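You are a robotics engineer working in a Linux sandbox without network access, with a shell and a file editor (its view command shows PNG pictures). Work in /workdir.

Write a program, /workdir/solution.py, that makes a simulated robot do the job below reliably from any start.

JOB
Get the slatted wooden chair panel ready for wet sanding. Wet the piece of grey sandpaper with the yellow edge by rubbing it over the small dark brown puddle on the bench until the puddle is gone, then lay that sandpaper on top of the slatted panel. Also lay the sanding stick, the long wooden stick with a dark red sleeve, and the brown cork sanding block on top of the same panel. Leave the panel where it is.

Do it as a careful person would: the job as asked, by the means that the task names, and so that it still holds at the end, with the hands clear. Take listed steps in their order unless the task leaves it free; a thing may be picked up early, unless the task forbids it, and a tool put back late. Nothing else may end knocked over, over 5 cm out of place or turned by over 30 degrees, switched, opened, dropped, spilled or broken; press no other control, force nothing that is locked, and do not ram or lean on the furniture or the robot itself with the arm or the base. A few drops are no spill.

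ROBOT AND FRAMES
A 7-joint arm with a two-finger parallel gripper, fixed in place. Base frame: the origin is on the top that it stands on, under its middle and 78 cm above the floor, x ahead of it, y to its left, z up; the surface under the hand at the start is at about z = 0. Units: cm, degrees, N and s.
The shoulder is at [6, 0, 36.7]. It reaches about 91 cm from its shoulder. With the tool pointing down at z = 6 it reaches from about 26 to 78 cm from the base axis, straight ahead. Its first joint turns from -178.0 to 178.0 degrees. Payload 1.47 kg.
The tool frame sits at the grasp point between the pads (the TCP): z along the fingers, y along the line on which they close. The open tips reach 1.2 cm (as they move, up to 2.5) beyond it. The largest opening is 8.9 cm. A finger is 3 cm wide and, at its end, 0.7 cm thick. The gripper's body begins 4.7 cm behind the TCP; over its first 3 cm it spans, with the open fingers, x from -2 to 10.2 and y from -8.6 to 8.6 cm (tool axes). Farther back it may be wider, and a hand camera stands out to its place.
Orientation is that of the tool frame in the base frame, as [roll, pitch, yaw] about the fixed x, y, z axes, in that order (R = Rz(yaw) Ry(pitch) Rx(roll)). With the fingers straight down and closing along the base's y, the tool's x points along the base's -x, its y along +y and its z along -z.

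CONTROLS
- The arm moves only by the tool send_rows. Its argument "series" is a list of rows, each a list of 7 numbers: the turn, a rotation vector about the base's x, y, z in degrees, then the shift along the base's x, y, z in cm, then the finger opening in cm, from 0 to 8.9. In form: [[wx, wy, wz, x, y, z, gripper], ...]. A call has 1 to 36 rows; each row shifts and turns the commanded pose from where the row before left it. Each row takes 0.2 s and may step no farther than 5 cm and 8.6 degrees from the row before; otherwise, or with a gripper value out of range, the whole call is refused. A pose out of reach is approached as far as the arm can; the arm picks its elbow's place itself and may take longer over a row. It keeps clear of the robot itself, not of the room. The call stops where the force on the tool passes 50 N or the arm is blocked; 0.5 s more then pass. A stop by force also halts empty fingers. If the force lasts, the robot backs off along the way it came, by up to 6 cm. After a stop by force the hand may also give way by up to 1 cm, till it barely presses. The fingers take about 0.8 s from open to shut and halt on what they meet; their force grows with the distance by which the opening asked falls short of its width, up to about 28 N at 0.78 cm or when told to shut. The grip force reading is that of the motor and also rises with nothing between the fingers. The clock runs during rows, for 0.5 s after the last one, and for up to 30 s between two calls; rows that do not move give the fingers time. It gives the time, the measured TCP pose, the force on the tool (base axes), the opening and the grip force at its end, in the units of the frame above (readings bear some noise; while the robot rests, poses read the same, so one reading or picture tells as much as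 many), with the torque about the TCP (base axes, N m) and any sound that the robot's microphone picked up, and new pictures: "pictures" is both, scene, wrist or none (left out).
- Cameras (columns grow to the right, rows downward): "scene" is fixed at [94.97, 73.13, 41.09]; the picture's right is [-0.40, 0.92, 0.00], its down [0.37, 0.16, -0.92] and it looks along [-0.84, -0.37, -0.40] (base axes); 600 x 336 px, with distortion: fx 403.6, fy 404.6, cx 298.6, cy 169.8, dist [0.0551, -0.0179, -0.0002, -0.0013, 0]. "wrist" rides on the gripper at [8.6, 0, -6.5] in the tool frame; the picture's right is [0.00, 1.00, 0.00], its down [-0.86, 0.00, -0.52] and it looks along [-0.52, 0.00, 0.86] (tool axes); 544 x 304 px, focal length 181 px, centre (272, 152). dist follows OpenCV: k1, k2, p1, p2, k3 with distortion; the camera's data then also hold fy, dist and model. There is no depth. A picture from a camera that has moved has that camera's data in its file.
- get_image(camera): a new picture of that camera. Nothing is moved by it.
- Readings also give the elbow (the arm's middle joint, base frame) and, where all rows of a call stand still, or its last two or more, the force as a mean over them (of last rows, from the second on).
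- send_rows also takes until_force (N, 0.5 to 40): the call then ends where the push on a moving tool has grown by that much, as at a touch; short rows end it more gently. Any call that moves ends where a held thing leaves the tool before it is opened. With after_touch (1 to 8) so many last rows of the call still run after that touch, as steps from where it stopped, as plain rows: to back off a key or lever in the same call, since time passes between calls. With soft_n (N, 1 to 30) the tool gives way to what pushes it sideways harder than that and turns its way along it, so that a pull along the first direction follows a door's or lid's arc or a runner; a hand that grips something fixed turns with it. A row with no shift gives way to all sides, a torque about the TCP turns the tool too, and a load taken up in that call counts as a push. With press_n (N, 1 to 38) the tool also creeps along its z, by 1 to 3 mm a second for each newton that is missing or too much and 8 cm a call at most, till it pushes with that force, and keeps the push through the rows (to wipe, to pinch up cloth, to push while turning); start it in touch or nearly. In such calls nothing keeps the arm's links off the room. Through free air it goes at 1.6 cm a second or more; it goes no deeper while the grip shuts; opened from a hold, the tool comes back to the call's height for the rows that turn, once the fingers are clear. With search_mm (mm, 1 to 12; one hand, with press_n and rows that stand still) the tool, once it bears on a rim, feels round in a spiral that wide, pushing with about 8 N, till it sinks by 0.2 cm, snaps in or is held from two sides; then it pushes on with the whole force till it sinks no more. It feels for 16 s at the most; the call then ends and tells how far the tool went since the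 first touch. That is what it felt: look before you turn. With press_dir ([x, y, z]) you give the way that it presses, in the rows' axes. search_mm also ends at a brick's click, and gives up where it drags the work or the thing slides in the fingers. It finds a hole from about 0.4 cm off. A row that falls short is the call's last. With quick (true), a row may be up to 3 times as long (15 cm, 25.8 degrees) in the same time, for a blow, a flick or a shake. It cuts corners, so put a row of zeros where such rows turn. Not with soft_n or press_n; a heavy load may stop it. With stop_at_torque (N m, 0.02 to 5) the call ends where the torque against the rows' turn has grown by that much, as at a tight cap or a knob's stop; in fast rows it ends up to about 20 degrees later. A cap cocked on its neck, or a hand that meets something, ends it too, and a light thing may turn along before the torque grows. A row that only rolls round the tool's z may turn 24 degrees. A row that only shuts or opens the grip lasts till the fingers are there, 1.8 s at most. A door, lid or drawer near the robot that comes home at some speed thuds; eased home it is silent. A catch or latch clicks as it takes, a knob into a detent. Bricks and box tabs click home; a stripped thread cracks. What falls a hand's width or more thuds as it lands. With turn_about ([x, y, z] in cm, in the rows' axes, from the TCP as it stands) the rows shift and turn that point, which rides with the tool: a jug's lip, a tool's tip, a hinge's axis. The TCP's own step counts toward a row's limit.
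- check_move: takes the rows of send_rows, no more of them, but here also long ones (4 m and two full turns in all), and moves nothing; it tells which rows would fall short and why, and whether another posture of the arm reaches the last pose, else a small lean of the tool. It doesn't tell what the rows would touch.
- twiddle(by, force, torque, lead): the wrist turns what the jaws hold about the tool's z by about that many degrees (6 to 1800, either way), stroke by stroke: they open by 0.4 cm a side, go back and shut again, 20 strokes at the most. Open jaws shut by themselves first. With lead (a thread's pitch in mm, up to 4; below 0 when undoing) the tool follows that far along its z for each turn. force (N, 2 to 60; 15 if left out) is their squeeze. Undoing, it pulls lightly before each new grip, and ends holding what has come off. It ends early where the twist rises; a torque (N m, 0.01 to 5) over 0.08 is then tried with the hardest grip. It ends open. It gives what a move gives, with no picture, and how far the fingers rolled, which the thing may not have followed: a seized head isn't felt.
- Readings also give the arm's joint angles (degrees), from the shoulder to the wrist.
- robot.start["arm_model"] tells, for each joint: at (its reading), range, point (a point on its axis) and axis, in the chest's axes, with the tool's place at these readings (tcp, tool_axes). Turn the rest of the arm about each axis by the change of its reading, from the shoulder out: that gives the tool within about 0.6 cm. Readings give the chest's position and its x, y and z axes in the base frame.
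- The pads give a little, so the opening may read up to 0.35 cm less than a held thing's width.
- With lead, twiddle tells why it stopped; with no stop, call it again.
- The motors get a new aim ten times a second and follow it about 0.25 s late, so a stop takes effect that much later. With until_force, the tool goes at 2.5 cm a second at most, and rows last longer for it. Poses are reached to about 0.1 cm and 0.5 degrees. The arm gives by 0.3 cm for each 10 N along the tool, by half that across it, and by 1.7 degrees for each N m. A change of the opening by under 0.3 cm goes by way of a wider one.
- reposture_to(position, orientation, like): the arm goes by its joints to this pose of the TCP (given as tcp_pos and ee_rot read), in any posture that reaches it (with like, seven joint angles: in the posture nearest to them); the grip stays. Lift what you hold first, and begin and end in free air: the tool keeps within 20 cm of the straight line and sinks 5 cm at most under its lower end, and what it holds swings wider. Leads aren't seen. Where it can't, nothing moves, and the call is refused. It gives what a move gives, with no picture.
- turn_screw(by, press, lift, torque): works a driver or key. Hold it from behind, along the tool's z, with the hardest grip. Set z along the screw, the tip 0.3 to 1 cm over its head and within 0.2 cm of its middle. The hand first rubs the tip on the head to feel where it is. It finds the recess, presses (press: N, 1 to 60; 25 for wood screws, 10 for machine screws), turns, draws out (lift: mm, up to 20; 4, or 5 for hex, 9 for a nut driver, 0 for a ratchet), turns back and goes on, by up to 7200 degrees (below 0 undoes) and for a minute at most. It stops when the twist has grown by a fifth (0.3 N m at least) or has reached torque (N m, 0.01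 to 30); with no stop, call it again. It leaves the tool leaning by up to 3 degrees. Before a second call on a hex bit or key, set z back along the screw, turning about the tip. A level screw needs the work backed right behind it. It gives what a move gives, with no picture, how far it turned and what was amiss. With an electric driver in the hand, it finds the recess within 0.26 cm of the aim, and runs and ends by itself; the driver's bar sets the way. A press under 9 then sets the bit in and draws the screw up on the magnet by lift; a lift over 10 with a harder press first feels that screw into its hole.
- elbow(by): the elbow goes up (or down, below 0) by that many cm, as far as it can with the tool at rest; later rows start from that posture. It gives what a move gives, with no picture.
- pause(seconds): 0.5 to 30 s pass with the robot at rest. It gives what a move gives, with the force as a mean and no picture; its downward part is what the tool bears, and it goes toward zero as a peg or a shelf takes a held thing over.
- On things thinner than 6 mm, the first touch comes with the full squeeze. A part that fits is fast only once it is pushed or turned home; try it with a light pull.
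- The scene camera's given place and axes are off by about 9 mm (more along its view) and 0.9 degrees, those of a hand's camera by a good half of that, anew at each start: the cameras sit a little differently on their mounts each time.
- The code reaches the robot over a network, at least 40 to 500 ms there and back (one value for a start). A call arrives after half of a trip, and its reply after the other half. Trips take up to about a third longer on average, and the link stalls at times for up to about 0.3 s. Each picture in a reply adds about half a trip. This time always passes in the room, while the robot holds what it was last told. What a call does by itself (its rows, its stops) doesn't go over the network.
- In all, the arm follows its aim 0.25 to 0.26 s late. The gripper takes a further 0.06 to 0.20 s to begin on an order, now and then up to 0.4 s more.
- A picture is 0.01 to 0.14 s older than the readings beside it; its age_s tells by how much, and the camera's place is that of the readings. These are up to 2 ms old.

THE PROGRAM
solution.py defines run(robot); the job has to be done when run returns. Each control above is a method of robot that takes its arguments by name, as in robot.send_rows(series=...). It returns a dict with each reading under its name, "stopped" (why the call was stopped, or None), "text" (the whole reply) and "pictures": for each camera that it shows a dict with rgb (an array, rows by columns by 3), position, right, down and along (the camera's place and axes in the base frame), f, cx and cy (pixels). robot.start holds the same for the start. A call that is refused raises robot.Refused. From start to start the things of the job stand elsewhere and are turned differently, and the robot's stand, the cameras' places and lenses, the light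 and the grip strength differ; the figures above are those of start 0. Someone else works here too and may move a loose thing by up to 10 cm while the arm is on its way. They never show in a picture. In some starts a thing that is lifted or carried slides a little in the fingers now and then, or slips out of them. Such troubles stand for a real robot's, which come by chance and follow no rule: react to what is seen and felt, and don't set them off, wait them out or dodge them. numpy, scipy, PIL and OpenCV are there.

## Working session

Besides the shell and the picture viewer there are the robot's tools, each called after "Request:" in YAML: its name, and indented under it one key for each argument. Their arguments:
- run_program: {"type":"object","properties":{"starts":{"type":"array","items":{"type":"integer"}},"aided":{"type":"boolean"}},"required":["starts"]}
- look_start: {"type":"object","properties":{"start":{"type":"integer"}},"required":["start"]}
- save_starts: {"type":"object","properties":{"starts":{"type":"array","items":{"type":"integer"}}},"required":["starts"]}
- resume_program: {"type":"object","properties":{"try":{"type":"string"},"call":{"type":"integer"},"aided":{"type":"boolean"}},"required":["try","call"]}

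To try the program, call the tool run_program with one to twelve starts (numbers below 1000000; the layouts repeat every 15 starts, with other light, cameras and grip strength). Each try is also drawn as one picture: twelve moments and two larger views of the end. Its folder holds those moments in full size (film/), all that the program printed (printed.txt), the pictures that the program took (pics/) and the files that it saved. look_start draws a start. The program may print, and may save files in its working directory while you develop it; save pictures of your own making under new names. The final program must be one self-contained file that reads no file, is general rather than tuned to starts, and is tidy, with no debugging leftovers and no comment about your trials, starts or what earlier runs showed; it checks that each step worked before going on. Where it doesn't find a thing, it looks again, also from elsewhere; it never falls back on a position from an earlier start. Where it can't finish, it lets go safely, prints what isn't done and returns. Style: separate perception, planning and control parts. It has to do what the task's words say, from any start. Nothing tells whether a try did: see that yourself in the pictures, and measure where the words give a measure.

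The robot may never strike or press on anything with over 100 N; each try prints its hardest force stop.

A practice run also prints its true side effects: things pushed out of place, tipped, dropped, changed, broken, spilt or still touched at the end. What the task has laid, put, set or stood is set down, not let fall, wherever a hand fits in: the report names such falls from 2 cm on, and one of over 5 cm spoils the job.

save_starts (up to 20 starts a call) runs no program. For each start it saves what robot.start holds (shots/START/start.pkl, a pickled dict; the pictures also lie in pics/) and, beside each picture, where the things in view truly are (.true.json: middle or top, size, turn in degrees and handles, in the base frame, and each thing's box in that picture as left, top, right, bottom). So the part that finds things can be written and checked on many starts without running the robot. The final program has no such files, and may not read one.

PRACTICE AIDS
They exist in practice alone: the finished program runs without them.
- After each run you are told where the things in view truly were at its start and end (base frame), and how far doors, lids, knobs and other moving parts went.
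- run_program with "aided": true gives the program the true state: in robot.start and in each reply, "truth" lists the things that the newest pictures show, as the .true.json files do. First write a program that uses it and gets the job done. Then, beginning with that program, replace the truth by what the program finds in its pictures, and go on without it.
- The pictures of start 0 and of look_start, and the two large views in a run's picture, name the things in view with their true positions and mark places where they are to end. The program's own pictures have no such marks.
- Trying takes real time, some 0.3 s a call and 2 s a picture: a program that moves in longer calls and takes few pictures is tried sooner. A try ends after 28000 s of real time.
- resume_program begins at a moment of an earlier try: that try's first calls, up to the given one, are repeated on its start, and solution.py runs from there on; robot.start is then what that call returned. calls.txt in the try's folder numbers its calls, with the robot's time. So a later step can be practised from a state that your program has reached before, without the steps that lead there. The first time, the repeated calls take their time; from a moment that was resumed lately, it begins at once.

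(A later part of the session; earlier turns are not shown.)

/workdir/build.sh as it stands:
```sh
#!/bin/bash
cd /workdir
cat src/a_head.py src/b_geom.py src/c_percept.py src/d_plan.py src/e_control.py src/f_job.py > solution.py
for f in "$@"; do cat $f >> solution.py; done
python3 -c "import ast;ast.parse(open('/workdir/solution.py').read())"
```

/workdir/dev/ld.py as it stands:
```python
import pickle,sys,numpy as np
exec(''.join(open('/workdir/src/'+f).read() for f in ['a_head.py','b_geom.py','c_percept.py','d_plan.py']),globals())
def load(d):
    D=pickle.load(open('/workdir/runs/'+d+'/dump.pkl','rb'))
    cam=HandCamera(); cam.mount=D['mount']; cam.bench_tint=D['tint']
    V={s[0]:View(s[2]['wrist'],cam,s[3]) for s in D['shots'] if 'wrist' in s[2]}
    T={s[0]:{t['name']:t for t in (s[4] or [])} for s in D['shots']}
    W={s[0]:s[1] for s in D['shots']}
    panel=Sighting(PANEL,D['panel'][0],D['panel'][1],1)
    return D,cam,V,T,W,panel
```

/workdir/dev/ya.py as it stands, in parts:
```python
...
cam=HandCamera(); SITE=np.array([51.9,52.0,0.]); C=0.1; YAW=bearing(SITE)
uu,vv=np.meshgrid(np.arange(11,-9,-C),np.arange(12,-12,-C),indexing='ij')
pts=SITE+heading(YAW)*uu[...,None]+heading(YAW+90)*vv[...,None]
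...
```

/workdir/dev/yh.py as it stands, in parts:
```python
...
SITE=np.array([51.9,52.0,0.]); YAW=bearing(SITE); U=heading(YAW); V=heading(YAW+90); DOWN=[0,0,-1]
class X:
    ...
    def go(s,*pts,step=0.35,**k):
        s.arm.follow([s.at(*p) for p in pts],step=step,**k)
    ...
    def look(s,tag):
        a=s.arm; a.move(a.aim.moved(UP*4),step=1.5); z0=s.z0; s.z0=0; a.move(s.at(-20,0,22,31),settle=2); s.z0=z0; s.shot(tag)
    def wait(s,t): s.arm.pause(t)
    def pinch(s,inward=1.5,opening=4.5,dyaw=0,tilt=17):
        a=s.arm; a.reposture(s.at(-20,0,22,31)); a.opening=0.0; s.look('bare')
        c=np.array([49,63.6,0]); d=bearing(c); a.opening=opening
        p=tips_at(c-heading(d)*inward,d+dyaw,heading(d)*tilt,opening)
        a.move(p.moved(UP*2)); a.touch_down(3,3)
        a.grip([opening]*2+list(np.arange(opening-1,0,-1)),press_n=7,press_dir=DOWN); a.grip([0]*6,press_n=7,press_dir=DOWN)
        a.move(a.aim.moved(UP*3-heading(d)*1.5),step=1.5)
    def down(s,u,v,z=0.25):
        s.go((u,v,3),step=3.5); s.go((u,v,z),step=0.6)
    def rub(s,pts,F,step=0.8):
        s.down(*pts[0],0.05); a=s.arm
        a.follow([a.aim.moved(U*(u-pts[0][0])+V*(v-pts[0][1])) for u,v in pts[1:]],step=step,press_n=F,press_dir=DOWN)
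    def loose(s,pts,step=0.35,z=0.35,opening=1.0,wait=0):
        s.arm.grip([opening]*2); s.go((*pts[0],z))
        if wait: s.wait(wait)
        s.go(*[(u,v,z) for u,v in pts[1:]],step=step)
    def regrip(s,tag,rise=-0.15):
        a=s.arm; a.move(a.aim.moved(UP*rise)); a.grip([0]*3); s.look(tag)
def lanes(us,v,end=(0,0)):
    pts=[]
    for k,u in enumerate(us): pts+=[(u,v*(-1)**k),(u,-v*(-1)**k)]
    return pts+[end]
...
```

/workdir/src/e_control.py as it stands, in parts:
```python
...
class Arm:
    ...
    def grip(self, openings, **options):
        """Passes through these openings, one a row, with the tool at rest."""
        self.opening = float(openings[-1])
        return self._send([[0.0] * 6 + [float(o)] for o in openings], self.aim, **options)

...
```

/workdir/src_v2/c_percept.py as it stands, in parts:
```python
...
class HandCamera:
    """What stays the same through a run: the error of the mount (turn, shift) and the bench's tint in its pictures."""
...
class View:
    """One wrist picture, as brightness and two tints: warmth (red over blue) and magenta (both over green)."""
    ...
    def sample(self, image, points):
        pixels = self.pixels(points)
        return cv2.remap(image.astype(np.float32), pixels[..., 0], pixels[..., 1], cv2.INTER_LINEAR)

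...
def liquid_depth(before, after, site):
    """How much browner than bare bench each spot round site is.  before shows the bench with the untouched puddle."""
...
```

View /workdir/tmp/a.png

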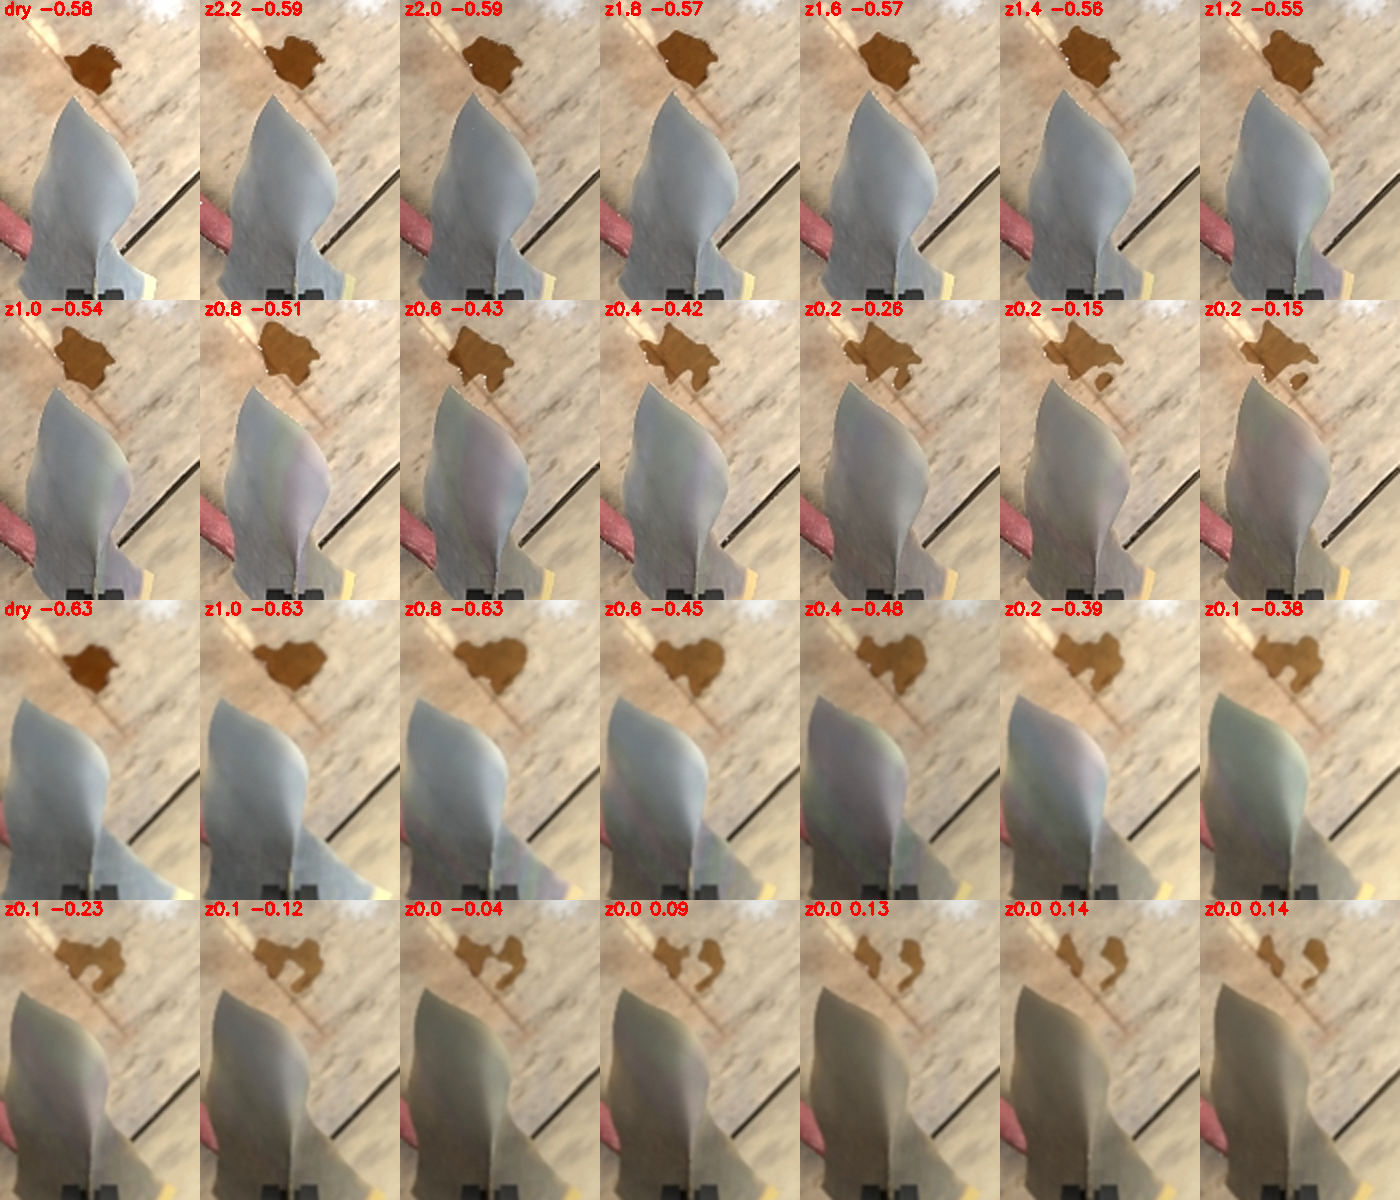

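```bash
cd /workdir && cat > dev/zh.py <<'E'

CAM=HandCamera()
def view(x,k=-1): return View(x.shots[k][1],CAM,x.shots[k][2])
def target(x):
    b=view(x,0); pts,d0=liquid_depth(b,b,SITE); shift=SITE-(pts*d0[...,None]).sum((0,1))/d0.sum()
    v=view(x); pts,d=liquid_depth(b,v,SITE)
    d=d*((pts-SITE)@U>-4.8)*(pts[...,1]<57.5)*(v.sample(v.light,pts)>np.median(v.sample(v.light,pts))-1.3)
    g=ndimage.gaussian_filter(d,5)
    for p in getattr(x,'done',[])[-3:]: g=g*(1-0.6*np.exp(-((pts+shift-p)**2).sum(-1)/1.5))
    p=pts[np.unravel_index(g.argmax(),g.shape)]+shift; x.done=getattr(x,'done',[])+[p]
    return (p-SITE)@U,(p-SITE)@V
def std(x):
    x.pinch(); x.rub([(0,0)]+lanes([0,-1.5,1.5],2.5),2); x.loose([(0,0),(0,5)],wait=3); x.go((0,-10,0.35),step=0.12); x.regrip('std')
def blot(x,n,z=0.0,wait=0,loose=False,dv=0,du=0):
    for k in range(n):
        u,v=target(x); u+=du; v+=dv*(-1)**k; x.go((u,v,3.5),step=4); x.go((u,v,z),step=1.5)
        if loose: x.arm.grip([1.0]*2)
        if wait: x.wait(wait)
        if loose: x.arm.grip([0]*3)
        x.look('b%d'%k)
E
cat > dev/z3.py <<'E'
def A(x): x.pinch(); x.look('dry'); blot(x,20)
def B(x): x.pinch(); x.look('dry'); blot(x,13,0.1,3,True)
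def C(x): std(x); blot(x,6,-0.1,3)
def D(x): std(x); blot(x,6,0.1,4,True)
def E(x): x.pinch(); x.rub([(0,0),(0,2),(0,-2),(0,0)],2); x.look('rub'); blot(x,13,0,1)
def F(x): std(x); blot(x,6,0.5,3,False,3.5)
VARIANTS=[A,B,C,D,E,F]
E
./build.sh dev/yh.py dev/zh.py dev/z3.py; python3 -c "print([15*(36+k) for k in range(6)])"
```

```text
[540, 555, 570, 585, 600, 615]
```

Request:
run_program:
  starts: [540,555,570,585,600,615]
  aided: true

```text
start 540: the program ran to its end; ended at 201 s after 112 calls; force stops 0; side effects: sandpaper is still touched; picture: runs/032_start540/film.png
truly, at the start (base frame, cm): grey sandpaper middle [49.0, 63.6, 0.2], its own corners [[51.4, 70.0, 0.4], [44.2, 67.3, 0.2], [46.9, 57.9, 1.1], [54.2, 59.6, 0.0]], 100% lying open; slatted chair panel middle [10.0, 45.8, 1.4], turned 92.0 degrees; sanding stick middle [35.3, 51.8, 1.4], turned -82.0 degrees; sanding block middle [39.9, 16.6, 1.5], turned -8.0 degrees
truly, at the end (base frame, cm): grey sandpaper middle [39.5, 38.7, 22.9], its own corners [[42.8, 44.2, 24.2], [37.3, 40.6, 20.5], [35.8, 34.1, 22.6], [42.1, 36.3, 20.0]], 52% lying open; slatted chair panel middle [10.0, 45.8, 1.4], turned 92.0 degrees; sanding stick middle [35.3, 51.8, 1.4], turned -82.0 degrees; sanding block middle [39.9, 16.6, 1.5], turned -8.0 degrees; crumpled sandpaper scrap middle [66.6, 40.9, 0.4], its own corners [[67.4, 42.3, 0.1], [65.0, 41.5, 0.0], [65.7, 39.3, 0.0], [68.0, 40.5, 0.1]], 100% lying open; crumpled paper scrap middle [69.4, 45.5, 0.6], its own corners [[69.1, 48.9, 0.3], [65.9, 46.7, 0.4], [69.8, 42.0, 0.0], [73.3, 44.9, 0.1]], 100% lying open

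start 555: the program ran to its end; ended at 251 s after 116 calls; force stops 0; side effects: sandpaper is still touched; picture: runs/032_start555/film.png
truly, at the start (base frame, cm): grey sandpaper middle [49.0, 63.6, 0.2], its own corners [[51.4, 70.0, 0.4], [44.2, 67.3, 0.2], [46.9, 57.9, 1.1], [54.2, 59.6, 0.0]], 100% lying open; slatted chair panel middle [10.0, 45.8, 1.4], turned 92.0 degrees; sanding stick middle [35.3, 51.8, 1.4], turned -82.0 degrees; sanding block middle [39.9, 16.6, 1.5], turned -8.0 degrees
truly, at the end (base frame, cm): grey sandpaper middle [39.8, 38.5, 22.6], its own corners [[42.3, 44.4, 24.4], [36.9, 40.4, 20.7], [36.2, 34.1, 22.1], [43.2, 35.6, 20.3]], 64% lying open; slatted chair panel middle [10.0, 45.8, 1.4], turned 92.0 degrees; sanding stick middle [35.3, 51.8, 1.4], turned -82.0 degrees; sanding block middle [39.9, 16.6, 1.5], turned -8.0 degrees; crumpled sandpaper scrap middle [66.6, 40.9, 0.4], its own corners [[67.4, 42.3, 0.1], [65.0, 41.5, 0.0], [65.7, 39.3, 0.0], [68.0, 40.5, 0.1]], 100% lying open; crumpled paper scrap middle [69.4, 45.5, 0.6], its own corners [[69.1, 48.9, 0.3], [65.9, 46.7, 0.4], [69.8, 42.0, 0.0], [73.3, 44.9, 0.1]], 100% lying open

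start 570: the program ran to its end; ended at 154 s after 61 calls; force stops 0; side effects: sandpaper is still touched; picture: runs/032_start570/film.png
truly, at the start (base frame, cm): grey sandpaper middle [49.0, 63.6, 0.2], its own corners [[51.4, 70.0, 0.4], [44.2, 67.3, 0.2], [46.9, 57.9, 1.1], [54.2, 59.6, 0.0]], 100% lying open; slatted chair panel middle [10.0, 45.8, 1.4], turned 92.0 degrees; sanding stick middle [35.3, 51.8, 1.4], turned -82.0 degrees; sanding block middle [39.9, 16.6, 1.5], turned -8.0 degrees
truly, at the end (base frame, cm): grey sandpaper middle [39.8, 38.3, 22.6], its own corners [[42.4, 44.1, 24.6], [37.3, 40.5, 20.1], [36.1, 33.7, 21.9], [43.2, 35.5, 20.6]], 60% lying open; slatted chair panel middle [10.0, 45.8, 1.4], turned 92.0 degrees; sanding stick middle [35.3, 51.8, 1.4], turned -82.0 degrees; sanding block middle [39.9, 16.6, 1.5], turned -8.0 degrees; crumpled sandpaper scrap middle [66.6, 40.9, 0.4], its own corners [[67.4, 42.3, 0.1], [65.0, 41.5, 0.0], [65.7, 39.3, 0.0], [68.0, 40.5, 0.1]], 100% lying open; crumpled paper scrap middle [69.4, 45.5, 0.6], its own corners [[69.1, 48.9, 0.3], [65.9, 46.7, 0.4], [69.8, 42.0, 0.0], [73.3, 44.9, 0.1]], 100% lying open

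start 585: the program ran to its end; ended at 198 s after 73 calls; force stops 0; side effects: sandpaper is still touched; picture: runs/032_start585/film.png
truly, at the start (base frame, cm): grey sandpaper middle [49.0, 63.6, 0.2], its own corners [[51.4, 70.0, 0.4], [44.2, 67.3, 0.2], [46.9, 57.9, 1.1], [54.2, 59.6, 0.0]], 100% lying open; slatted chair panel middle [10.0, 45.8, 1.4], turned 92.0 degrees; sanding stick middle [35.3, 51.8, 1.4], turned -82.0 degrees; sanding block middle [39.9, 16.6, 1.5], turned -8.0 degrees; crumpled sandpaper scrap middle [66.6, 40.9, 0.4], its own corners [[67.4, 42.3, 0.1], [65.0, 41.5, 0.0], [65.7, 39.3, 0.0], [68.0, 40.5, 0.1]], 100% lying open; crumpled paper scrap middle [69.4, 45.5, 0.6], its own corners [[69.1, 48.9, 0.3], [65.9, 46.7, 0.4], [69.8, 42.0, 0.0], [73.3, 44.9, 0.1]], 100% lying open
truly, at the end (base frame, cm): grey sandpaper middle [39.8, 38.3, 22.8], its own corners [[43.0, 43.8, 24.5], [37.2, 40.6, 20.6], [36.2, 33.8, 22.1], [43.2, 35.7, 20.7]], 62% lying open; slatted chair panel middle [10.0, 45.8, 1.4], turned 92.0 degrees; sanding stick middle [35.3, 51.8, 1.4], turned -82.0 degrees; sanding block middle [39.9, 16.6, 1.5], turned -8.0 degrees; crumpled sandpaper scrap middle [66.6, 40.9, 0.4], its own corners [[67.4, 42.3, 0.1], [65.0, 41.5, 0.0], [65.7, 39.3, 0.0], [68.0, 40.5, 0.1]], 100% lying open; crumpled paper scrap middle [69.4, 45.5, 0.6], its own corners [[69.1, 48.9, 0.3], [65.9, 46.7, 0.4], [69.8, 42.0, 0.0], [73.3, 44.9, 0.1]], 100% lying open

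start 600: the program ran to its end; ended at 167 s after 93 calls; force stops 0; side effects: sandpaper is still touched; picture: runs/032_start600/film.png
truly, at the start (base frame, cm): grey sandpaper middle [49.0, 63.6, 0.2], its own corners [[51.4, 70.0, 0.4], [44.2, 67.3, 0.2], [46.9, 57.9, 1.1], [54.2, 59.6, 0.0]], 100% lying open; slatted chair panel middle [10.0, 45.8, 1.4], turned 92.0 degrees; sanding stick middle [35.3, 51.8, 1.4], turned -82.0 degrees; sanding block middle [39.9, 16.6, 1.5], turned -8.0 degrees
truly, at the end (base frame, cm): grey sandpaper middle [39.6, 38.6, 22.7], its own corners [[43.0, 44.1, 23.9], [37.3, 40.7, 20.2], [35.7, 34.1, 22.3], [42.3, 36.2, 20.2]], 54% lying open; slatted chair panel middle [10.0, 45.8, 1.4], turned 92.0 degrees; sanding stick middle [35.3, 51.8, 1.4], turned -82.0 degrees; sanding block middle [39.9, 16.6, 1.5], turned -8.0 degrees; crumpled sandpaper scrap middle [66.6, 40.9, 0.4], its own corners [[67.4, 42.3, 0.1], [65.0, 41.5, 0.0], [65.7, 39.3, 0.0], [68.0, 40.5, 0.1]], 100% lying open; crumpled paper scrap middle [69.4, 45.5, 0.6], its own corners [[69.1, 48.9, 0.3], [65.9, 46.7, 0.4], [69.8, 42.0, 0.0], [73.3, 44.9, 0.1]], 100% lying open

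start 615: the program ran to its end; ended at 156 s after 61 calls; force stops 0; side effects: sandpaper is still touched; picture: runs/032_start615/film.png
truly, at the start (base frame, cm): grey sandpaper middle [49.0, 63.6, 0.2], its own corners [[51.4, 70.0, 0.4], [44.2, 67.3, 0.2], [46.9, 57.9, 1.1], [54.2, 59.6, 0.0]], 100% lying open; slatted chair panel middle [10.0, 45.8, 1.4], turned 92.0 degrees; sanding stick middle [35.3, 51.8, 1.4], turned -82.0 degrees; sanding block middle [39.9, 16.6, 1.5], turned -8.0 degrees
truly, at the end (base frame, cm): grey sandpaper middle [40.0, 38.3, 23.0], its own corners [[43.5, 43.7, 24.7], [38.1, 40.5, 20.4], [36.2, 33.7, 22.6], [42.5, 36.3, 19.7]], 48% lying open; slatted chair panel middle [10.0, 45.8, 1.4], turned 92.0 degrees; sanding stick middle [35.3, 51.8, 1.4], turned -82.0 degrees; sanding block middle [39.9, 16.6, 1.5], turned -8.0 degrees; crumpled sandpaper scrap middle [66.6, 40.9, 0.4], its own corners [[67.4, 42.3, 0.1], [65.0, 41.5, 0.0], [65.7, 39.3, 0.0], [68.0, 40.5, 0.1]], 100% lying open; crumpled paper scrap middle [69.4, 45.5, 0.6], its own corners [[69.1, 48.9, 0.3], [65.9, 46.7, 0.4], [69.8, 42.0, 0.0], [73.3, 44.9, 0.1]], 100% lying open
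```

```bash
cd /workdir && sed -e 's/np.arange(11,-9,-C),np.arange(12,-12,-C)/np.arange(7,-6,-C),np.arange(7.5,-7.5,-C)/' dev/ya.py > dev/yb.py && N=10 python3 dev/yb.py 032 | sed 's/ w0\.[0-9]*//g'
```

```text
A | dry A0 1/0/0 | b0 A25 73/59/51 | b1 A24 63/48/39 | b2 A21 53/40/32 | b3 A21 50/37/29 | b4 A21 46/31/23 | b5 A18 40/28/21 | b6 A14 33/24/18 | b7 A15 33/23/17 | b8 A17 33/20/12 | b9 A13 24/14/8 | b10 A14 24/14/7 | b11 A13 23/13/7 | b12 A14 24/13/7 | b13 A13 21/12/6 | b14 A13 21/12/6 | b15 A11 19/10/5 | b16 A11 18/10/5 | b17 A12 19/10/4 | b18 A11 18/9/4 | b19 A13 20/10/4
B | dry A0 1/1/1 | b0 A17 47/36/29 | b1 A16 35/23/16 | b2 A15 32/21/14 | b3 A13 26/16/11 | b4 A13 26/16/10 | b5 A14 27/16/10 | b6 A13 25/14/8 | b7 A15 26/13/6 | b8 A18 29/14/6 | b9 A18 31/16/7 | b10 A20 34/17/7 | b11 A19 34/18/9 | b12 A20 33/17/7
C | std A3 5/2/1 | b0 A6 13/8/5 | b1 A8 18/11/6 | b2 A10 23/15/9 | b3 A11 25/16/10 | b4 A11 26/17/11 | b5 A11 24/14/9
D | std A6 9/4/1 | b0 A3 6/3/2 | b1 A6 11/6/3 | b2 A6 10/5/2 | b3 A10 16/8/3 | b4 A11 20/10/5 | b5 A11 18/8/2
E | rub A20 56/42/34 | b0 A17 49/37/30 | b1 A17 43/31/24 | b2 A16 41/30/23 | b3 A15 35/23/17 | b4 A11 26/17/12 | b5 A11 24/15/9 | b6 A11 24/16/11 | b7 A11 22/14/9 | b8 A10 20/12/7 | b9 A10 17/9/5 | b10 A11 21/12/7 | b11 A11 20/11/6 | b12 A12 21/12/7
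F | std A2 4/2/2 | b0 A7 16/11/7 | b1 A10 21/14/10 | b2 A11 23/15/10 | b3 A10 22/15/10 | b4 A10 20/13/9 | b5 A10 20/13/9
```

View /workdir/tmp/a.png

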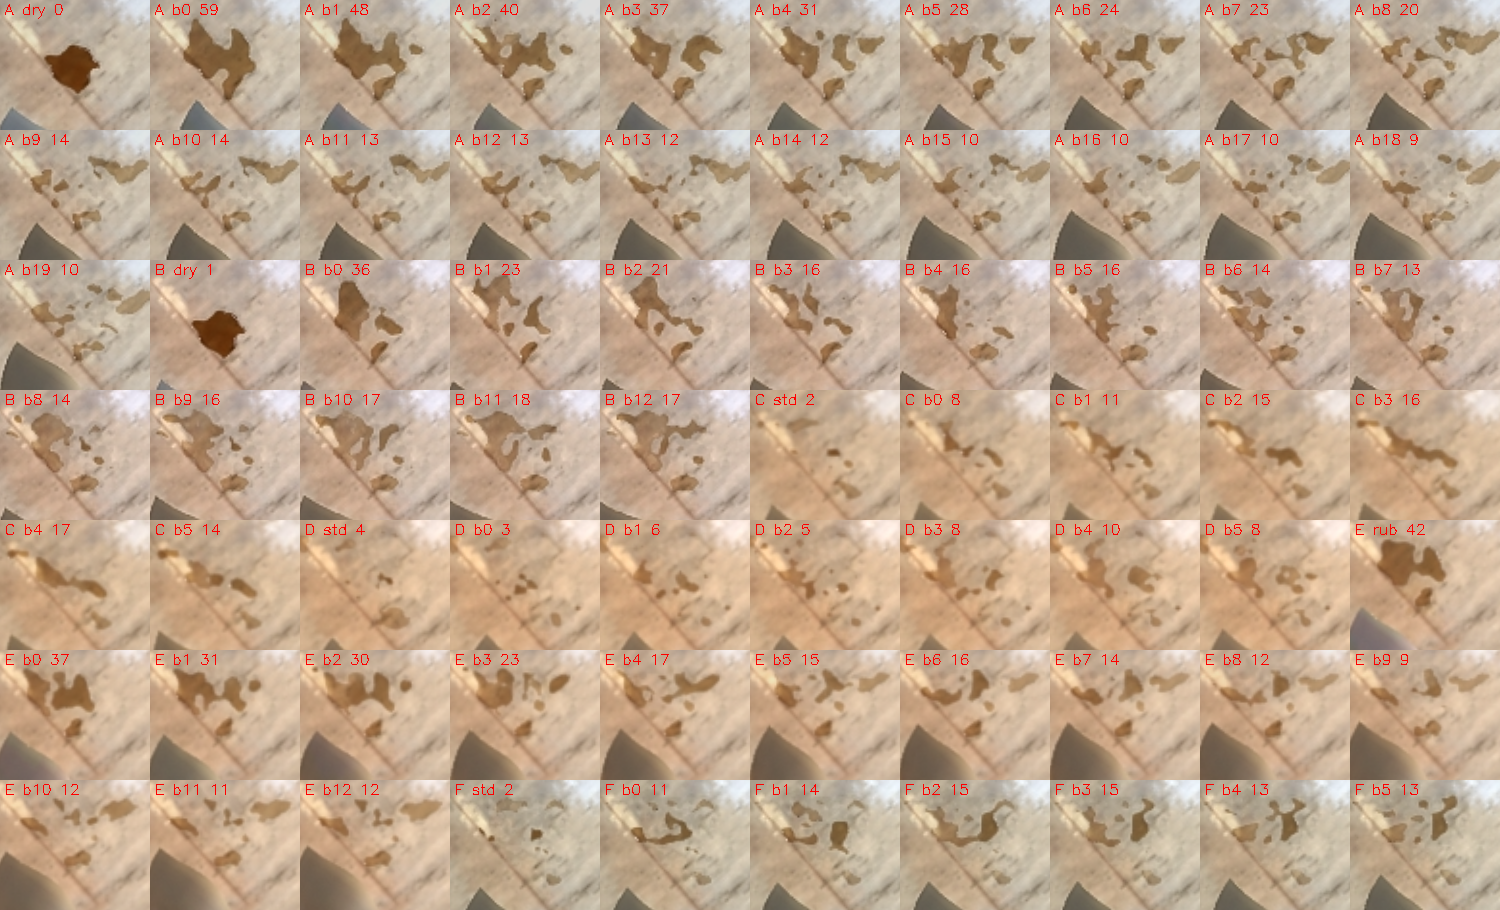

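```bash
cd /workdir && cat > dev/z4.py <<'E'

import json
G=[1,1,-1,1,1,1,-1,-1,-1,1,-1]
PB=[G[-k:]+G[:-k] for k in range(11)]+[[-1]*11]
PB=PB+[[-a for a in r] for r in PB]
LEV=dict(rub=('tight','loose'),u=(0,-1.2),soak=(3,15),step=(0.12,0.06),z=(0.3,0.5),op=(1.0,1.6),v0=(5,7.5))
def make(row):
    P={k:L[s>0] for (k,L),s in zip(LEV.items(),row)}
    def f(x):
        json.dump(P,open('par.json','w')); u=P['u']; x.pinch(); a=x.arm
        pts=[(u,0)]+lanes([u,u-1.5,u+1.5],2.5,(u,0))
        if P['rub']=='tight': x.rub(pts,2); a.grip([P['op']]*2)
        else: x.down(u,0,0.15); a.grip([P['op']]*2); x.go(*[(p,q,0.2) for p,q in pts],step=0.8)
        x.go((u,0,P['z'])); x.wait(P['soak']); x.go((u,P['v0'],P['z'])); x.go((u,-10,P['z']),step=P['step']); x.regrip('r',0.15-P['z'])
    return f
VARIANTS=[make(r) for r in PB]
E
./build.sh dev/yh.py dev/z4.py; python3 -c "print([15*(48+k) for k in range(24)])"
```

```text
[720, 735, 750, 765, 780, 795, 810, 825, 840, 855, 870, 885, 900, 915, 930, 945, 960, 975, 990, 1005, 1020, 1035, 1050, 1065]
```

Request:
run_program:
  starts: [720,735,750,765,780,795,810,825,840,855,870,885]
  aided: true

```text
start 720: the program ran to its end; ended at 100 s after 28 calls; force stops 0; side effects: sandpaper is still touched; picture: runs/033_start720/film.png
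truly, at the start (base frame, cm): grey sandpaper middle [49.0, 63.6, 0.2], its own corners [[51.4, 70.0, 0.4], [44.2, 67.3, 0.2], [46.9, 57.9, 1.1], [54.2, 59.6, 0.0]], 100% lying open; slatted chair panel middle [10.0, 45.8, 1.4], turned 92.0 degrees; sanding stick middle [35.3, 51.8, 1.4], turned -82.0 degrees; sanding block middle [39.9, 16.6, 1.5], turned -8.0 degrees
truly, at the end (base frame, cm): grey sandpaper middle [39.9, 38.7, 22.5], its own corners [[42.8, 44.3, 24.6], [36.9, 41.1, 20.8], [36.3, 34.2, 21.8], [43.3, 36.1, 20.0]], 63% lying open; slatted chair panel middle [10.0, 45.8, 1.4], turned 92.0 degrees; sanding stick middle [35.3, 51.8, 1.4], turned -82.0 degrees; sanding block middle [39.9, 16.6, 1.5], turned -8.0 degrees; crumpled sandpaper scrap middle [66.6, 40.9, 0.4], its own corners [[67.4, 42.3, 0.1], [65.0, 41.5, 0.0], [65.7, 39.3, 0.0], [68.0, 40.5, 0.1]], 100% lying open; crumpled paper scrap middle [69.4, 45.5, 0.6], its own corners [[69.1, 48.9, 0.3], [65.9, 46.7, 0.4], [69.8, 42.0, 0.0], [73.3, 44.9, 0.1]], 100% lying open

start 735: the program ran to its end; ended at 102 s after 26 calls; force stops 0; side effects: sandpaper is still touched; picture: runs/033_start735/film.png
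truly, at the start (base frame, cm): grey sandpaper middle [49.0, 63.6, 0.2], its own corners [[51.4, 70.0, 0.4], [44.2, 67.4, 0.2], [46.9, 57.9, 1.1], [54.2, 59.6, 0.0]], 100% lying open; slatted chair panel middle [10.0, 45.8, 1.4], turned 92.0 degrees; sanding stick middle [35.3, 51.8, 1.4], turned -82.0 degrees; sanding block middle [39.9, 16.6, 1.5], turned -8.0 degrees; glossy amber crest board middle [-33.8, 59.6, 4.1], turned 109.0 degrees
truly, at the end (base frame, cm): grey sandpaper middle [39.4, 38.2, 22.4], its own corners [[42.4, 43.8, 24.5], [37.4, 40.4, 19.8], [35.7, 33.6, 21.7], [42.6, 35.7, 19.8]], 57% lying open; slatted chair panel middle [10.0, 45.8, 1.4], turned 92.0 degrees; sanding stick middle [35.3, 51.8, 1.4], turned -82.0 degrees; sanding block middle [39.9, 16.6, 1.5], turned -8.0 degrees; crumpled sandpaper scrap middle [66.5, 41.0, 0.4], its own corners [[67.4, 42.4, 0.1], [65.0, 41.5, 0.0], [65.7, 39.4, 0.0], [68.0, 40.5, 0.1]], 100% lying open; crumpled paper scrap middle [69.3, 45.6, 0.6], its own corners [[69.1, 48.9, 0.3], [65.8, 46.8, 0.4], [69.8, 42.0, 0.0], [73.3, 45.0, 0.1]], 100% lying open

start 750: the program ran to its end; ended at 129 s after 30 calls; force stops 0; side effects: sandpaper is still touched; picture: runs/033_start750/film.png
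truly, at the start (base frame, cm): grey sandpaper middle [49.0, 63.6, 0.2], its own corners [[51.4, 70.0, 0.4], [44.2, 67.3, 0.2], [46.9, 57.9, 1.1], [54.2, 59.6, 0.0]], 100% lying open; slatted chair panel middle [10.0, 45.8, 1.4], turned 92.0 degrees; sanding stick middle [35.3, 51.8, 1.4], turned -82.0 degrees; sanding block middle [39.9, 16.6, 1.5], turned -8.0 degrees; crumpled sandpaper scrap middle [66.6, 40.9, 0.4], its own corners [[67.4, 42.3, 0.1], [65.0, 41.5, 0.0], [65.7, 39.3, 0.0], [68.0, 40.5, 0.1]], 100% lying open; crumpled paper scrap middle [69.4, 45.5, 0.6], its own corners [[69.1, 48.9, 0.3], [65.9, 46.7, 0.4], [69.8, 42.0, 0.0], [73.3, 44.9, 0.1]], 100% lying open
truly, at the end (base frame, cm): grey sandpaper middle [39.6, 38.3, 22.2], its own corners [[42.9, 43.7, 24.0], [37.7, 40.6, 19.5], [35.9, 33.6, 21.7], [42.4, 36.3, 19.0]], 52% lying open; slatted chair panel middle [10.0, 45.8, 1.4], turned 92.0 degrees; sanding stick middle [35.3, 51.8, 1.4], turned -82.0 degrees; sanding block middle [39.9, 16.6, 1.5], turned -8.0 degrees; crumpled sandpaper scrap middle [66.6, 40.9, 0.4], its own corners [[67.4, 42.3, 0.1], [65.0, 41.5, 0.0], [65.7, 39.3, 0.0], [68.0, 40.5, 0.1]], 100% lying open; crumpled paper scrap middle [69.4, 45.5, 0.6], its own corners [[69.1, 48.9, 0.3], [65.9, 46.7, 0.4], [69.8, 42.0, 0.0], [73.3, 44.9, 0.1]], 100% lying open

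start 765: the program ran to its end; ended at 120 s after 30 calls; force stops 0; side effects: sandpaper is still touched; picture: runs/033_start765/film.png
truly, at the start (base frame, cm): grey sandpaper middle [49.0, 63.6, 0.2], its own corners [[51.4, 70.0, 0.4], [44.2, 67.3, 0.2], [46.9, 57.9, 1.1], [54.2, 59.6, 0.0]], 100% lying open; slatted chair panel middle [10.0, 45.8, 1.4], turned 92.0 degrees; sanding stick middle [35.3, 51.8, 1.4], turned -82.0 degrees; sanding block middle [39.9, 16.6, 1.5], turned -8.0 degrees
truly, at the end (base frame, cm): grey sandpaper middle [39.1, 37.7, 22.4], its own corners [[41.7, 43.6, 24.2], [35.9, 39.8, 20.8], [35.4, 33.6, 22.3], [42.3, 34.6, 19.7]], 65% lying open; slatted chair panel middle [10.0, 45.8, 1.4], turned 92.0 degrees; sanding stick middle [35.3, 51.8, 1.4], turned -82.0 degrees; sanding block middle [39.9, 16.6, 1.5], turned -8.0 degrees; crumpled sandpaper scrap middle [66.6, 40.9, 0.4], its own corners [[67.4, 42.3, 0.1], [65.0, 41.5, 0.0], [65.7, 39.3, 0.0], [68.0, 40.5, 0.1]], 100% lying open; crumpled paper scrap middle [69.4, 45.5, 0.6], its own corners [[69.1, 48.9, 0.3], [65.9, 46.7, 0.4], [69.8, 42.0, 0.0], [73.3, 44.9, 0.1]], 100% lying open

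start 780: the program ran to its end; ended at 94 s after 25 calls; force stops 0; side effects: sandpaper is still touched; picture: runs/033_start780/film.png
truly, at the start (base frame, cm): grey sandpaper middle [49.0, 63.6, 0.2], its own corners [[51.4, 70.0, 0.4], [44.2, 67.3, 0.2], [46.9, 57.9, 1.1], [54.2, 59.6, 0.0]], 100% lying open; slatted chair panel middle [10.0, 45.8, 1.4], turned 92.0 degrees; sanding stick middle [35.3, 51.8, 1.4], turned -82.0 degrees; sanding block middle [39.9, 16.6, 1.5], turned -8.0 degrees; crumpled sandpaper scrap middle [66.6, 40.9, 0.4], its own corners [[67.4, 42.3, 0.1], [65.0, 41.5, 0.0], [65.7, 39.3, 0.0], [68.0, 40.5, 0.1]], 100% lying open; crumpled paper scrap middle [69.4, 45.5, 0.6], its own corners [[69.1, 48.9, 0.3], [65.9, 46.7, 0.4], [69.8, 42.0, 0.0], [73.3, 44.9, 0.1]], 100% lying open
truly, at the end (base frame, cm): grey sandpaper middle [39.7, 38.3, 22.4], its own corners [[43.0, 43.7, 23.7], [37.0, 40.6, 20.2], [36.3, 33.5, 21.7], [43.1, 35.5, 20.5]], 62% lying open; slatted chair panel middle [10.0, 45.8, 1.4], turned 92.0 degrees; sanding stick middle [35.3, 51.8, 1.4], turned -82.0 degrees; sanding block middle [39.9, 16.6, 1.5], turned -8.0 degrees; crumpled sandpaper scrap middle [66.6, 40.9, 0.4], its own corners [[67.4, 42.3, 0.1], [65.0, 41.5, 0.0], [65.7, 39.3, 0.0], [68.0, 40.5, 0.1]], 100% lying open; crumpled paper scrap middle [69.4, 45.5, 0.6], its own corners [[69.1, 48.9, 0.3], [65.9, 46.7, 0.4], [69.8, 42.0, 0.0], [73.3, 44.9, 0.1]], 100% lying open

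start 795: the program ran to its end; ended at 114 s after 30 calls; force stops 0; side effects: sandpaper is still touched; picture: runs/033_start795/film.png
truly, at the start (base frame, cm): grey sandpaper middle [49.0, 63.6, 0.2], its own corners [[51.4, 70.0, 0.4], [44.2, 67.3, 0.2], [46.9, 57.9, 1.1], [54.2, 59.6, 0.0]], 100% lying open; slatted chair panel middle [10.0, 45.8, 1.4], turned 92.0 degrees; sanding stick middle [35.3, 51.8, 1.4], turned -82.0 degrees; sanding block middle [39.9, 16.6, 1.5], turned -8.0 degrees
truly, at the end (base frame, cm): grey sandpaper middle [39.7, 38.1, 22.1], its own corners [[42.5, 43.6, 24.3], [37.0, 40.5, 20.2], [36.1, 33.6, 21.4], [43.3, 35.1, 19.9]], 67% lying open; slatted chair panel middle [10.0, 45.8, 1.4], turned 92.0 degrees; sanding stick middle [35.3, 51.8, 1.4], turned -82.0 degrees; sanding block middle [39.9, 16.6, 1.5], turned -8.0 degrees; crumpled sandpaper scrap middle [66.6, 40.9, 0.4], its own corners [[67.4, 42.3, 0.1], [65.0, 41.5, 0.0], [65.7, 39.3, 0.0], [68.0, 40.5, 0.1]], 100% lying open; crumpled paper scrap middle [69.4, 45.5, 0.6], its own corners [[69.1, 48.9, 0.3], [65.9, 46.7, 0.4], [69.8, 42.0, 0.0], [73.3, 44.9, 0.1]], 100% lying open

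start 810: the program ran to its end; ended at 86 s after 26 calls; force stops 0; side effects: sandpaper is still touched; picture: runs/033_start810/film.png
truly, at the start (base frame, cm): grey sandpaper middle [49.0, 63.6, 0.2], its own corners [[51.4, 70.0, 0.4], [44.2, 67.3, 0.2], [46.9, 57.9, 1.1], [54.2, 59.6, 0.0]], 100% lying open; slatted chair panel middle [10.0, 45.8, 1.4], turned 92.0 degrees; sanding stick middle [35.3, 51.8, 1.4], turned -82.0 degrees; sanding block middle [39.9, 16.6, 1.5], turned -8.0 degrees
truly, at the end (base frame, cm): grey sandpaper middle [39.8, 38.5, 22.3], its own corners [[43.1, 43.8, 24.3], [37.5, 41.1, 20.0], [36.1, 33.8, 21.6], [43.1, 35.8, 20.2]], 59% lying open; slatted chair panel middle [10.0, 45.8, 1.4], turned 92.0 degrees; sanding stick middle [35.3, 51.8, 1.4], turned -82.0 degrees; sanding block middle [39.9, 16.6, 1.5], turned -8.0 degrees; crumpled sandpaper scrap middle [66.6, 40.9, 0.4], its own corners [[67.4, 42.3, 0.1], [65.0, 41.5, 0.0], [65.7, 39.3, 0.0], [68.0, 40.5, 0.1]], 100% lying open; crumpled paper scrap middle [69.4, 45.5, 0.6], its own corners [[69.1, 48.9, 0.3], [65.9, 46.7, 0.4], [69.8, 42.0, 0.0], [73.3, 44.9, 0.1]], 100% lying open

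start 825: the program ran to its end; ended at 84 s after 25 calls; force stops 0; side effects: sandpaper is still touched; picture: runs/033_start825/film.png
truly, at the start (base frame, cm): grey sandpaper middle [49.0, 63.6, 0.2], its own corners [[51.4, 70.0, 0.4], [44.2, 67.3, 0.2], [46.9, 57.9, 1.1], [54.2, 59.6, 0.0]], 100% lying open; slatted chair panel middle [10.0, 45.8, 1.4], turned 92.0 degrees; sanding stick middle [35.3, 51.8, 1.4], turned -82.0 degrees; sanding block middle [39.9, 16.6, 1.5], turned -8.0 degrees
truly, at the end (base frame, cm): grey sandpaper middle [39.8, 37.9, 22.3], its own corners [[42.9, 43.4, 24.1], [37.8, 40.1, 19.6], [36.3, 33.2, 21.6], [43.0, 35.7, 19.5]], 55% lying open; slatted chair panel middle [10.0, 45.8, 1.4], turned 92.0 degrees; sanding stick middle [35.3, 51.8, 1.4], turned -82.0 degrees; sanding block middle [39.9, 16.6, 1.5], turned -8.0 degrees; crumpled sandpaper scrap middle [66.6, 40.9, 0.4], its own corners [[67.4, 42.3, 0.1], [65.0, 41.5, 0.0], [65.7, 39.3, 0.0], [68.0, 40.5, 0.1]], 100% lying open; crumpled paper scrap middle [69.4, 45.5, 0.6], its own corners [[69.1, 48.9, 0.3], [65.9, 46.7, 0.4], [69.8, 42.0, 0.0], [73.3, 44.9, 0.1]], 100% lying open

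start 840: the program ran to its end; ended at 101 s after 26 calls; force stops 0; side effects: sandpaper is still touched; picture: runs/033_start840/film.png
truly, at the start (base frame, cm): grey sandpaper middle [49.0, 63.6, 0.2], its own corners [[51.4, 70.0, 0.4], [44.2, 67.3, 0.2], [46.9, 57.9, 1.1], [54.2, 59.6, 0.0]], 100% lying open; slatted chair panel middle [10.0, 45.8, 1.4], turned 92.0 degrees; sanding stick middle [35.3, 51.8, 1.4], turned -82.0 degrees; sanding block middle [39.9, 16.6, 1.5], turned -8.0 degrees
truly, at the end (base frame, cm): grey sandpaper middle [39.6, 38.2, 22.5], its own corners [[43.1, 43.5, 24.4], [37.2, 40.8, 20.3], [35.9, 33.6, 21.8], [43.0, 35.5, 20.4]], 63% lying open; slatted chair panel middle [10.0, 45.8, 1.4], turned 92.0 degrees; sanding stick middle [35.3, 51.8, 1.4], turned -82.0 degrees; sanding block middle [39.9, 16.6, 1.5], turned -8.0 degrees; crumpled sandpaper scrap middle [66.6, 40.9, 0.4], its own corners [[67.4, 42.3, 0.1], [65.0, 41.5, 0.0], [65.7, 39.3, 0.0], [68.0, 40.5, 0.1]], 100% lying open; crumpled paper scrap middle [69.4, 45.5, 0.6], its own corners [[69.1, 48.9, 0.3], [65.9, 46.7, 0.4], [69.8, 42.0, 0.0], [73.3, 44.9, 0.1]], 100% lying open

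start 855: the program ran to its end; ended at 131 s after 28 calls; force stops 0; side effects: sandpaper is still touched; picture: runs/033_start855/film.png
truly, at the start (base frame, cm): grey sandpaper middle [49.0, 63.6, 0.2], its own corners [[51.4, 70.0, 0.4], [44.2, 67.3, 0.2], [46.9, 57.9, 1.1], [54.2, 59.6, 0.0]], 100% lying open; slatted chair panel middle [10.0, 45.8, 1.4], turned 92.0 degrees; sanding stick middle [35.3, 51.8, 1.4], turned -82.0 degrees; sanding block middle [39.9, 16.6, 1.5], turned -8.0 degrees
truly, at the end (base frame, cm): grey sandpaper middle [39.5, 38.1, 22.7], its own corners [[42.9, 43.4, 24.5], [37.1, 40.7, 20.4], [35.8, 33.5, 21.9], [42.8, 35.5, 20.4]], 59% lying open; slatted chair panel middle [10.0, 45.8, 1.4], turned 92.0 degrees; sanding stick middle [35.3, 51.8, 1.4], turned -82.0 degrees; sanding block middle [39.9, 16.6, 1.5], turned -8.0 degrees; crumpled sandpaper scrap middle [66.6, 40.9, 0.4], its own corners [[67.4, 42.3, 0.1], [65.0, 41.5, 0.0], [65.7, 39.3, 0.0], [68.0, 40.5, 0.1]], 100% lying open; crumpled paper scrap middle [69.4, 45.5, 0.6], its own corners [[69.1, 48.9, 0.3], [65.9, 46.7, 0.4], [69.8, 42.0, 0.0], [73.3, 44.9, 0.1]], 100% lying open

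start 870: the program ran to its end; ended at 123 s after 28 calls; force stops 0; side effects: sandpaper is still touched; picture: runs/033_start870/film.png
truly, at the start (base frame, cm): grey sandpaper middle [49.0, 63.6, 0.2], its own corners [[51.4, 70.0, 0.4], [44.2, 67.3, 0.2], [46.9, 57.9, 1.1], [54.2, 59.6, 0.0]], 100% lying open; slatted chair panel middle [10.0, 45.8, 1.4], turned 92.0 degrees; sanding stick middle [35.3, 51.8, 1.4], turned -82.0 degrees; sanding block middle [39.9, 16.6, 1.5], turned -8.0 degrees; crumpled sandpaper scrap middle [66.6, 40.9, 0.4], its own corners [[67.4, 42.3, 0.1], [65.0, 41.5, 0.0], [65.7, 39.3, 0.0], [68.0, 40.5, 0.1]], 100% lying open; crumpled paper scrap middle [69.4, 45.5, 0.6], its own corners [[69.1, 48.9, 0.3], [65.9, 46.7, 0.4], [69.8, 42.0, 0.0], [73.3, 44.9, 0.1]], 100% lying open
truly, at the end (base frame, cm): grey sandpaper middle [39.5, 38.2, 22.4], its own corners [[42.4, 43.8, 24.3], [37.3, 40.5, 19.8], [36.0, 33.5, 21.8], [42.8, 35.8, 20.0]], 58% lying open; slatted chair panel middle [10.0, 45.8, 1.4], turned 92.0 degrees; sanding stick middle [35.3, 51.8, 1.4], turned -82.0 degrees; sanding block middle [39.9, 16.6, 1.5], turned -8.0 degrees; crumpled sandpaper scrap middle [66.6, 40.9, 0.4], its own corners [[67.4, 42.3, 0.1], [65.0, 41.5, 0.0], [65.7, 39.3, 0.0], [68.0, 40.5, 0.1]], 100% lying open; crumpled paper scrap middle [69.4, 45.5, 0.6], its own corners [[69.1, 48.9, 0.3], [65.9, 46.7, 0.4], [69.8, 42.0, 0.0], [73.3, 44.9, 0.1]], 100% lying open

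start 885: the program ran to its end; ended at 86 s after 25 calls; force stops 0; side effects: sandpaper is still touched; picture: runs/033_start885/film.png
truly, at the start (base frame, cm): grey sandpaper middle [49.0, 63.6, 0.2], its own corners [[51.4, 70.0, 0.4], [44.2, 67.4, 0.2], [46.9, 57.9, 1.1], [54.2, 59.6, 0.0]], 100% lying open; slatted chair panel middle [10.0, 45.8, 1.4], turned 92.0 degrees; sanding stick middle [35.3, 51.8, 1.4], turned -82.0 degrees; sanding block middle [39.9, 16.6, 1.5], turned -8.0 degrees; glossy amber crest board middle [-33.8, 59.6, 4.1], turned 109.0 degrees
truly, at the end (base frame, cm): grey sandpaper middle [39.5, 38.1, 22.2], its own corners [[42.1, 43.7, 24.2], [36.2, 40.3, 20.8], [36.2, 33.3, 21.7], [43.0, 35.6, 19.1]], 67% lying open; slatted chair panel middle [10.0, 45.8, 1.4], turned 92.0 degrees; sanding stick middle [35.3, 51.8, 1.4], turned -82.0 degrees; sanding block middle [39.9, 16.6, 1.5], turned -8.0 degrees; crumpled sandpaper scrap middle [66.5, 41.0, 0.4], its own corners [[67.4, 42.4, 0.1], [65.0, 41.5, 0.0], [65.7, 39.4, 0.0], [68.0, 40.5, 0.1]], 100% lying open; crumpled paper scrap middle [69.3, 45.6, 0.6], its own corners [[69.1, 48.9, 0.3], [65.8, 46.8, 0.4], [69.8, 42.0, 0.0], [73.3, 45.0, 0.1]], 100% lying open
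```

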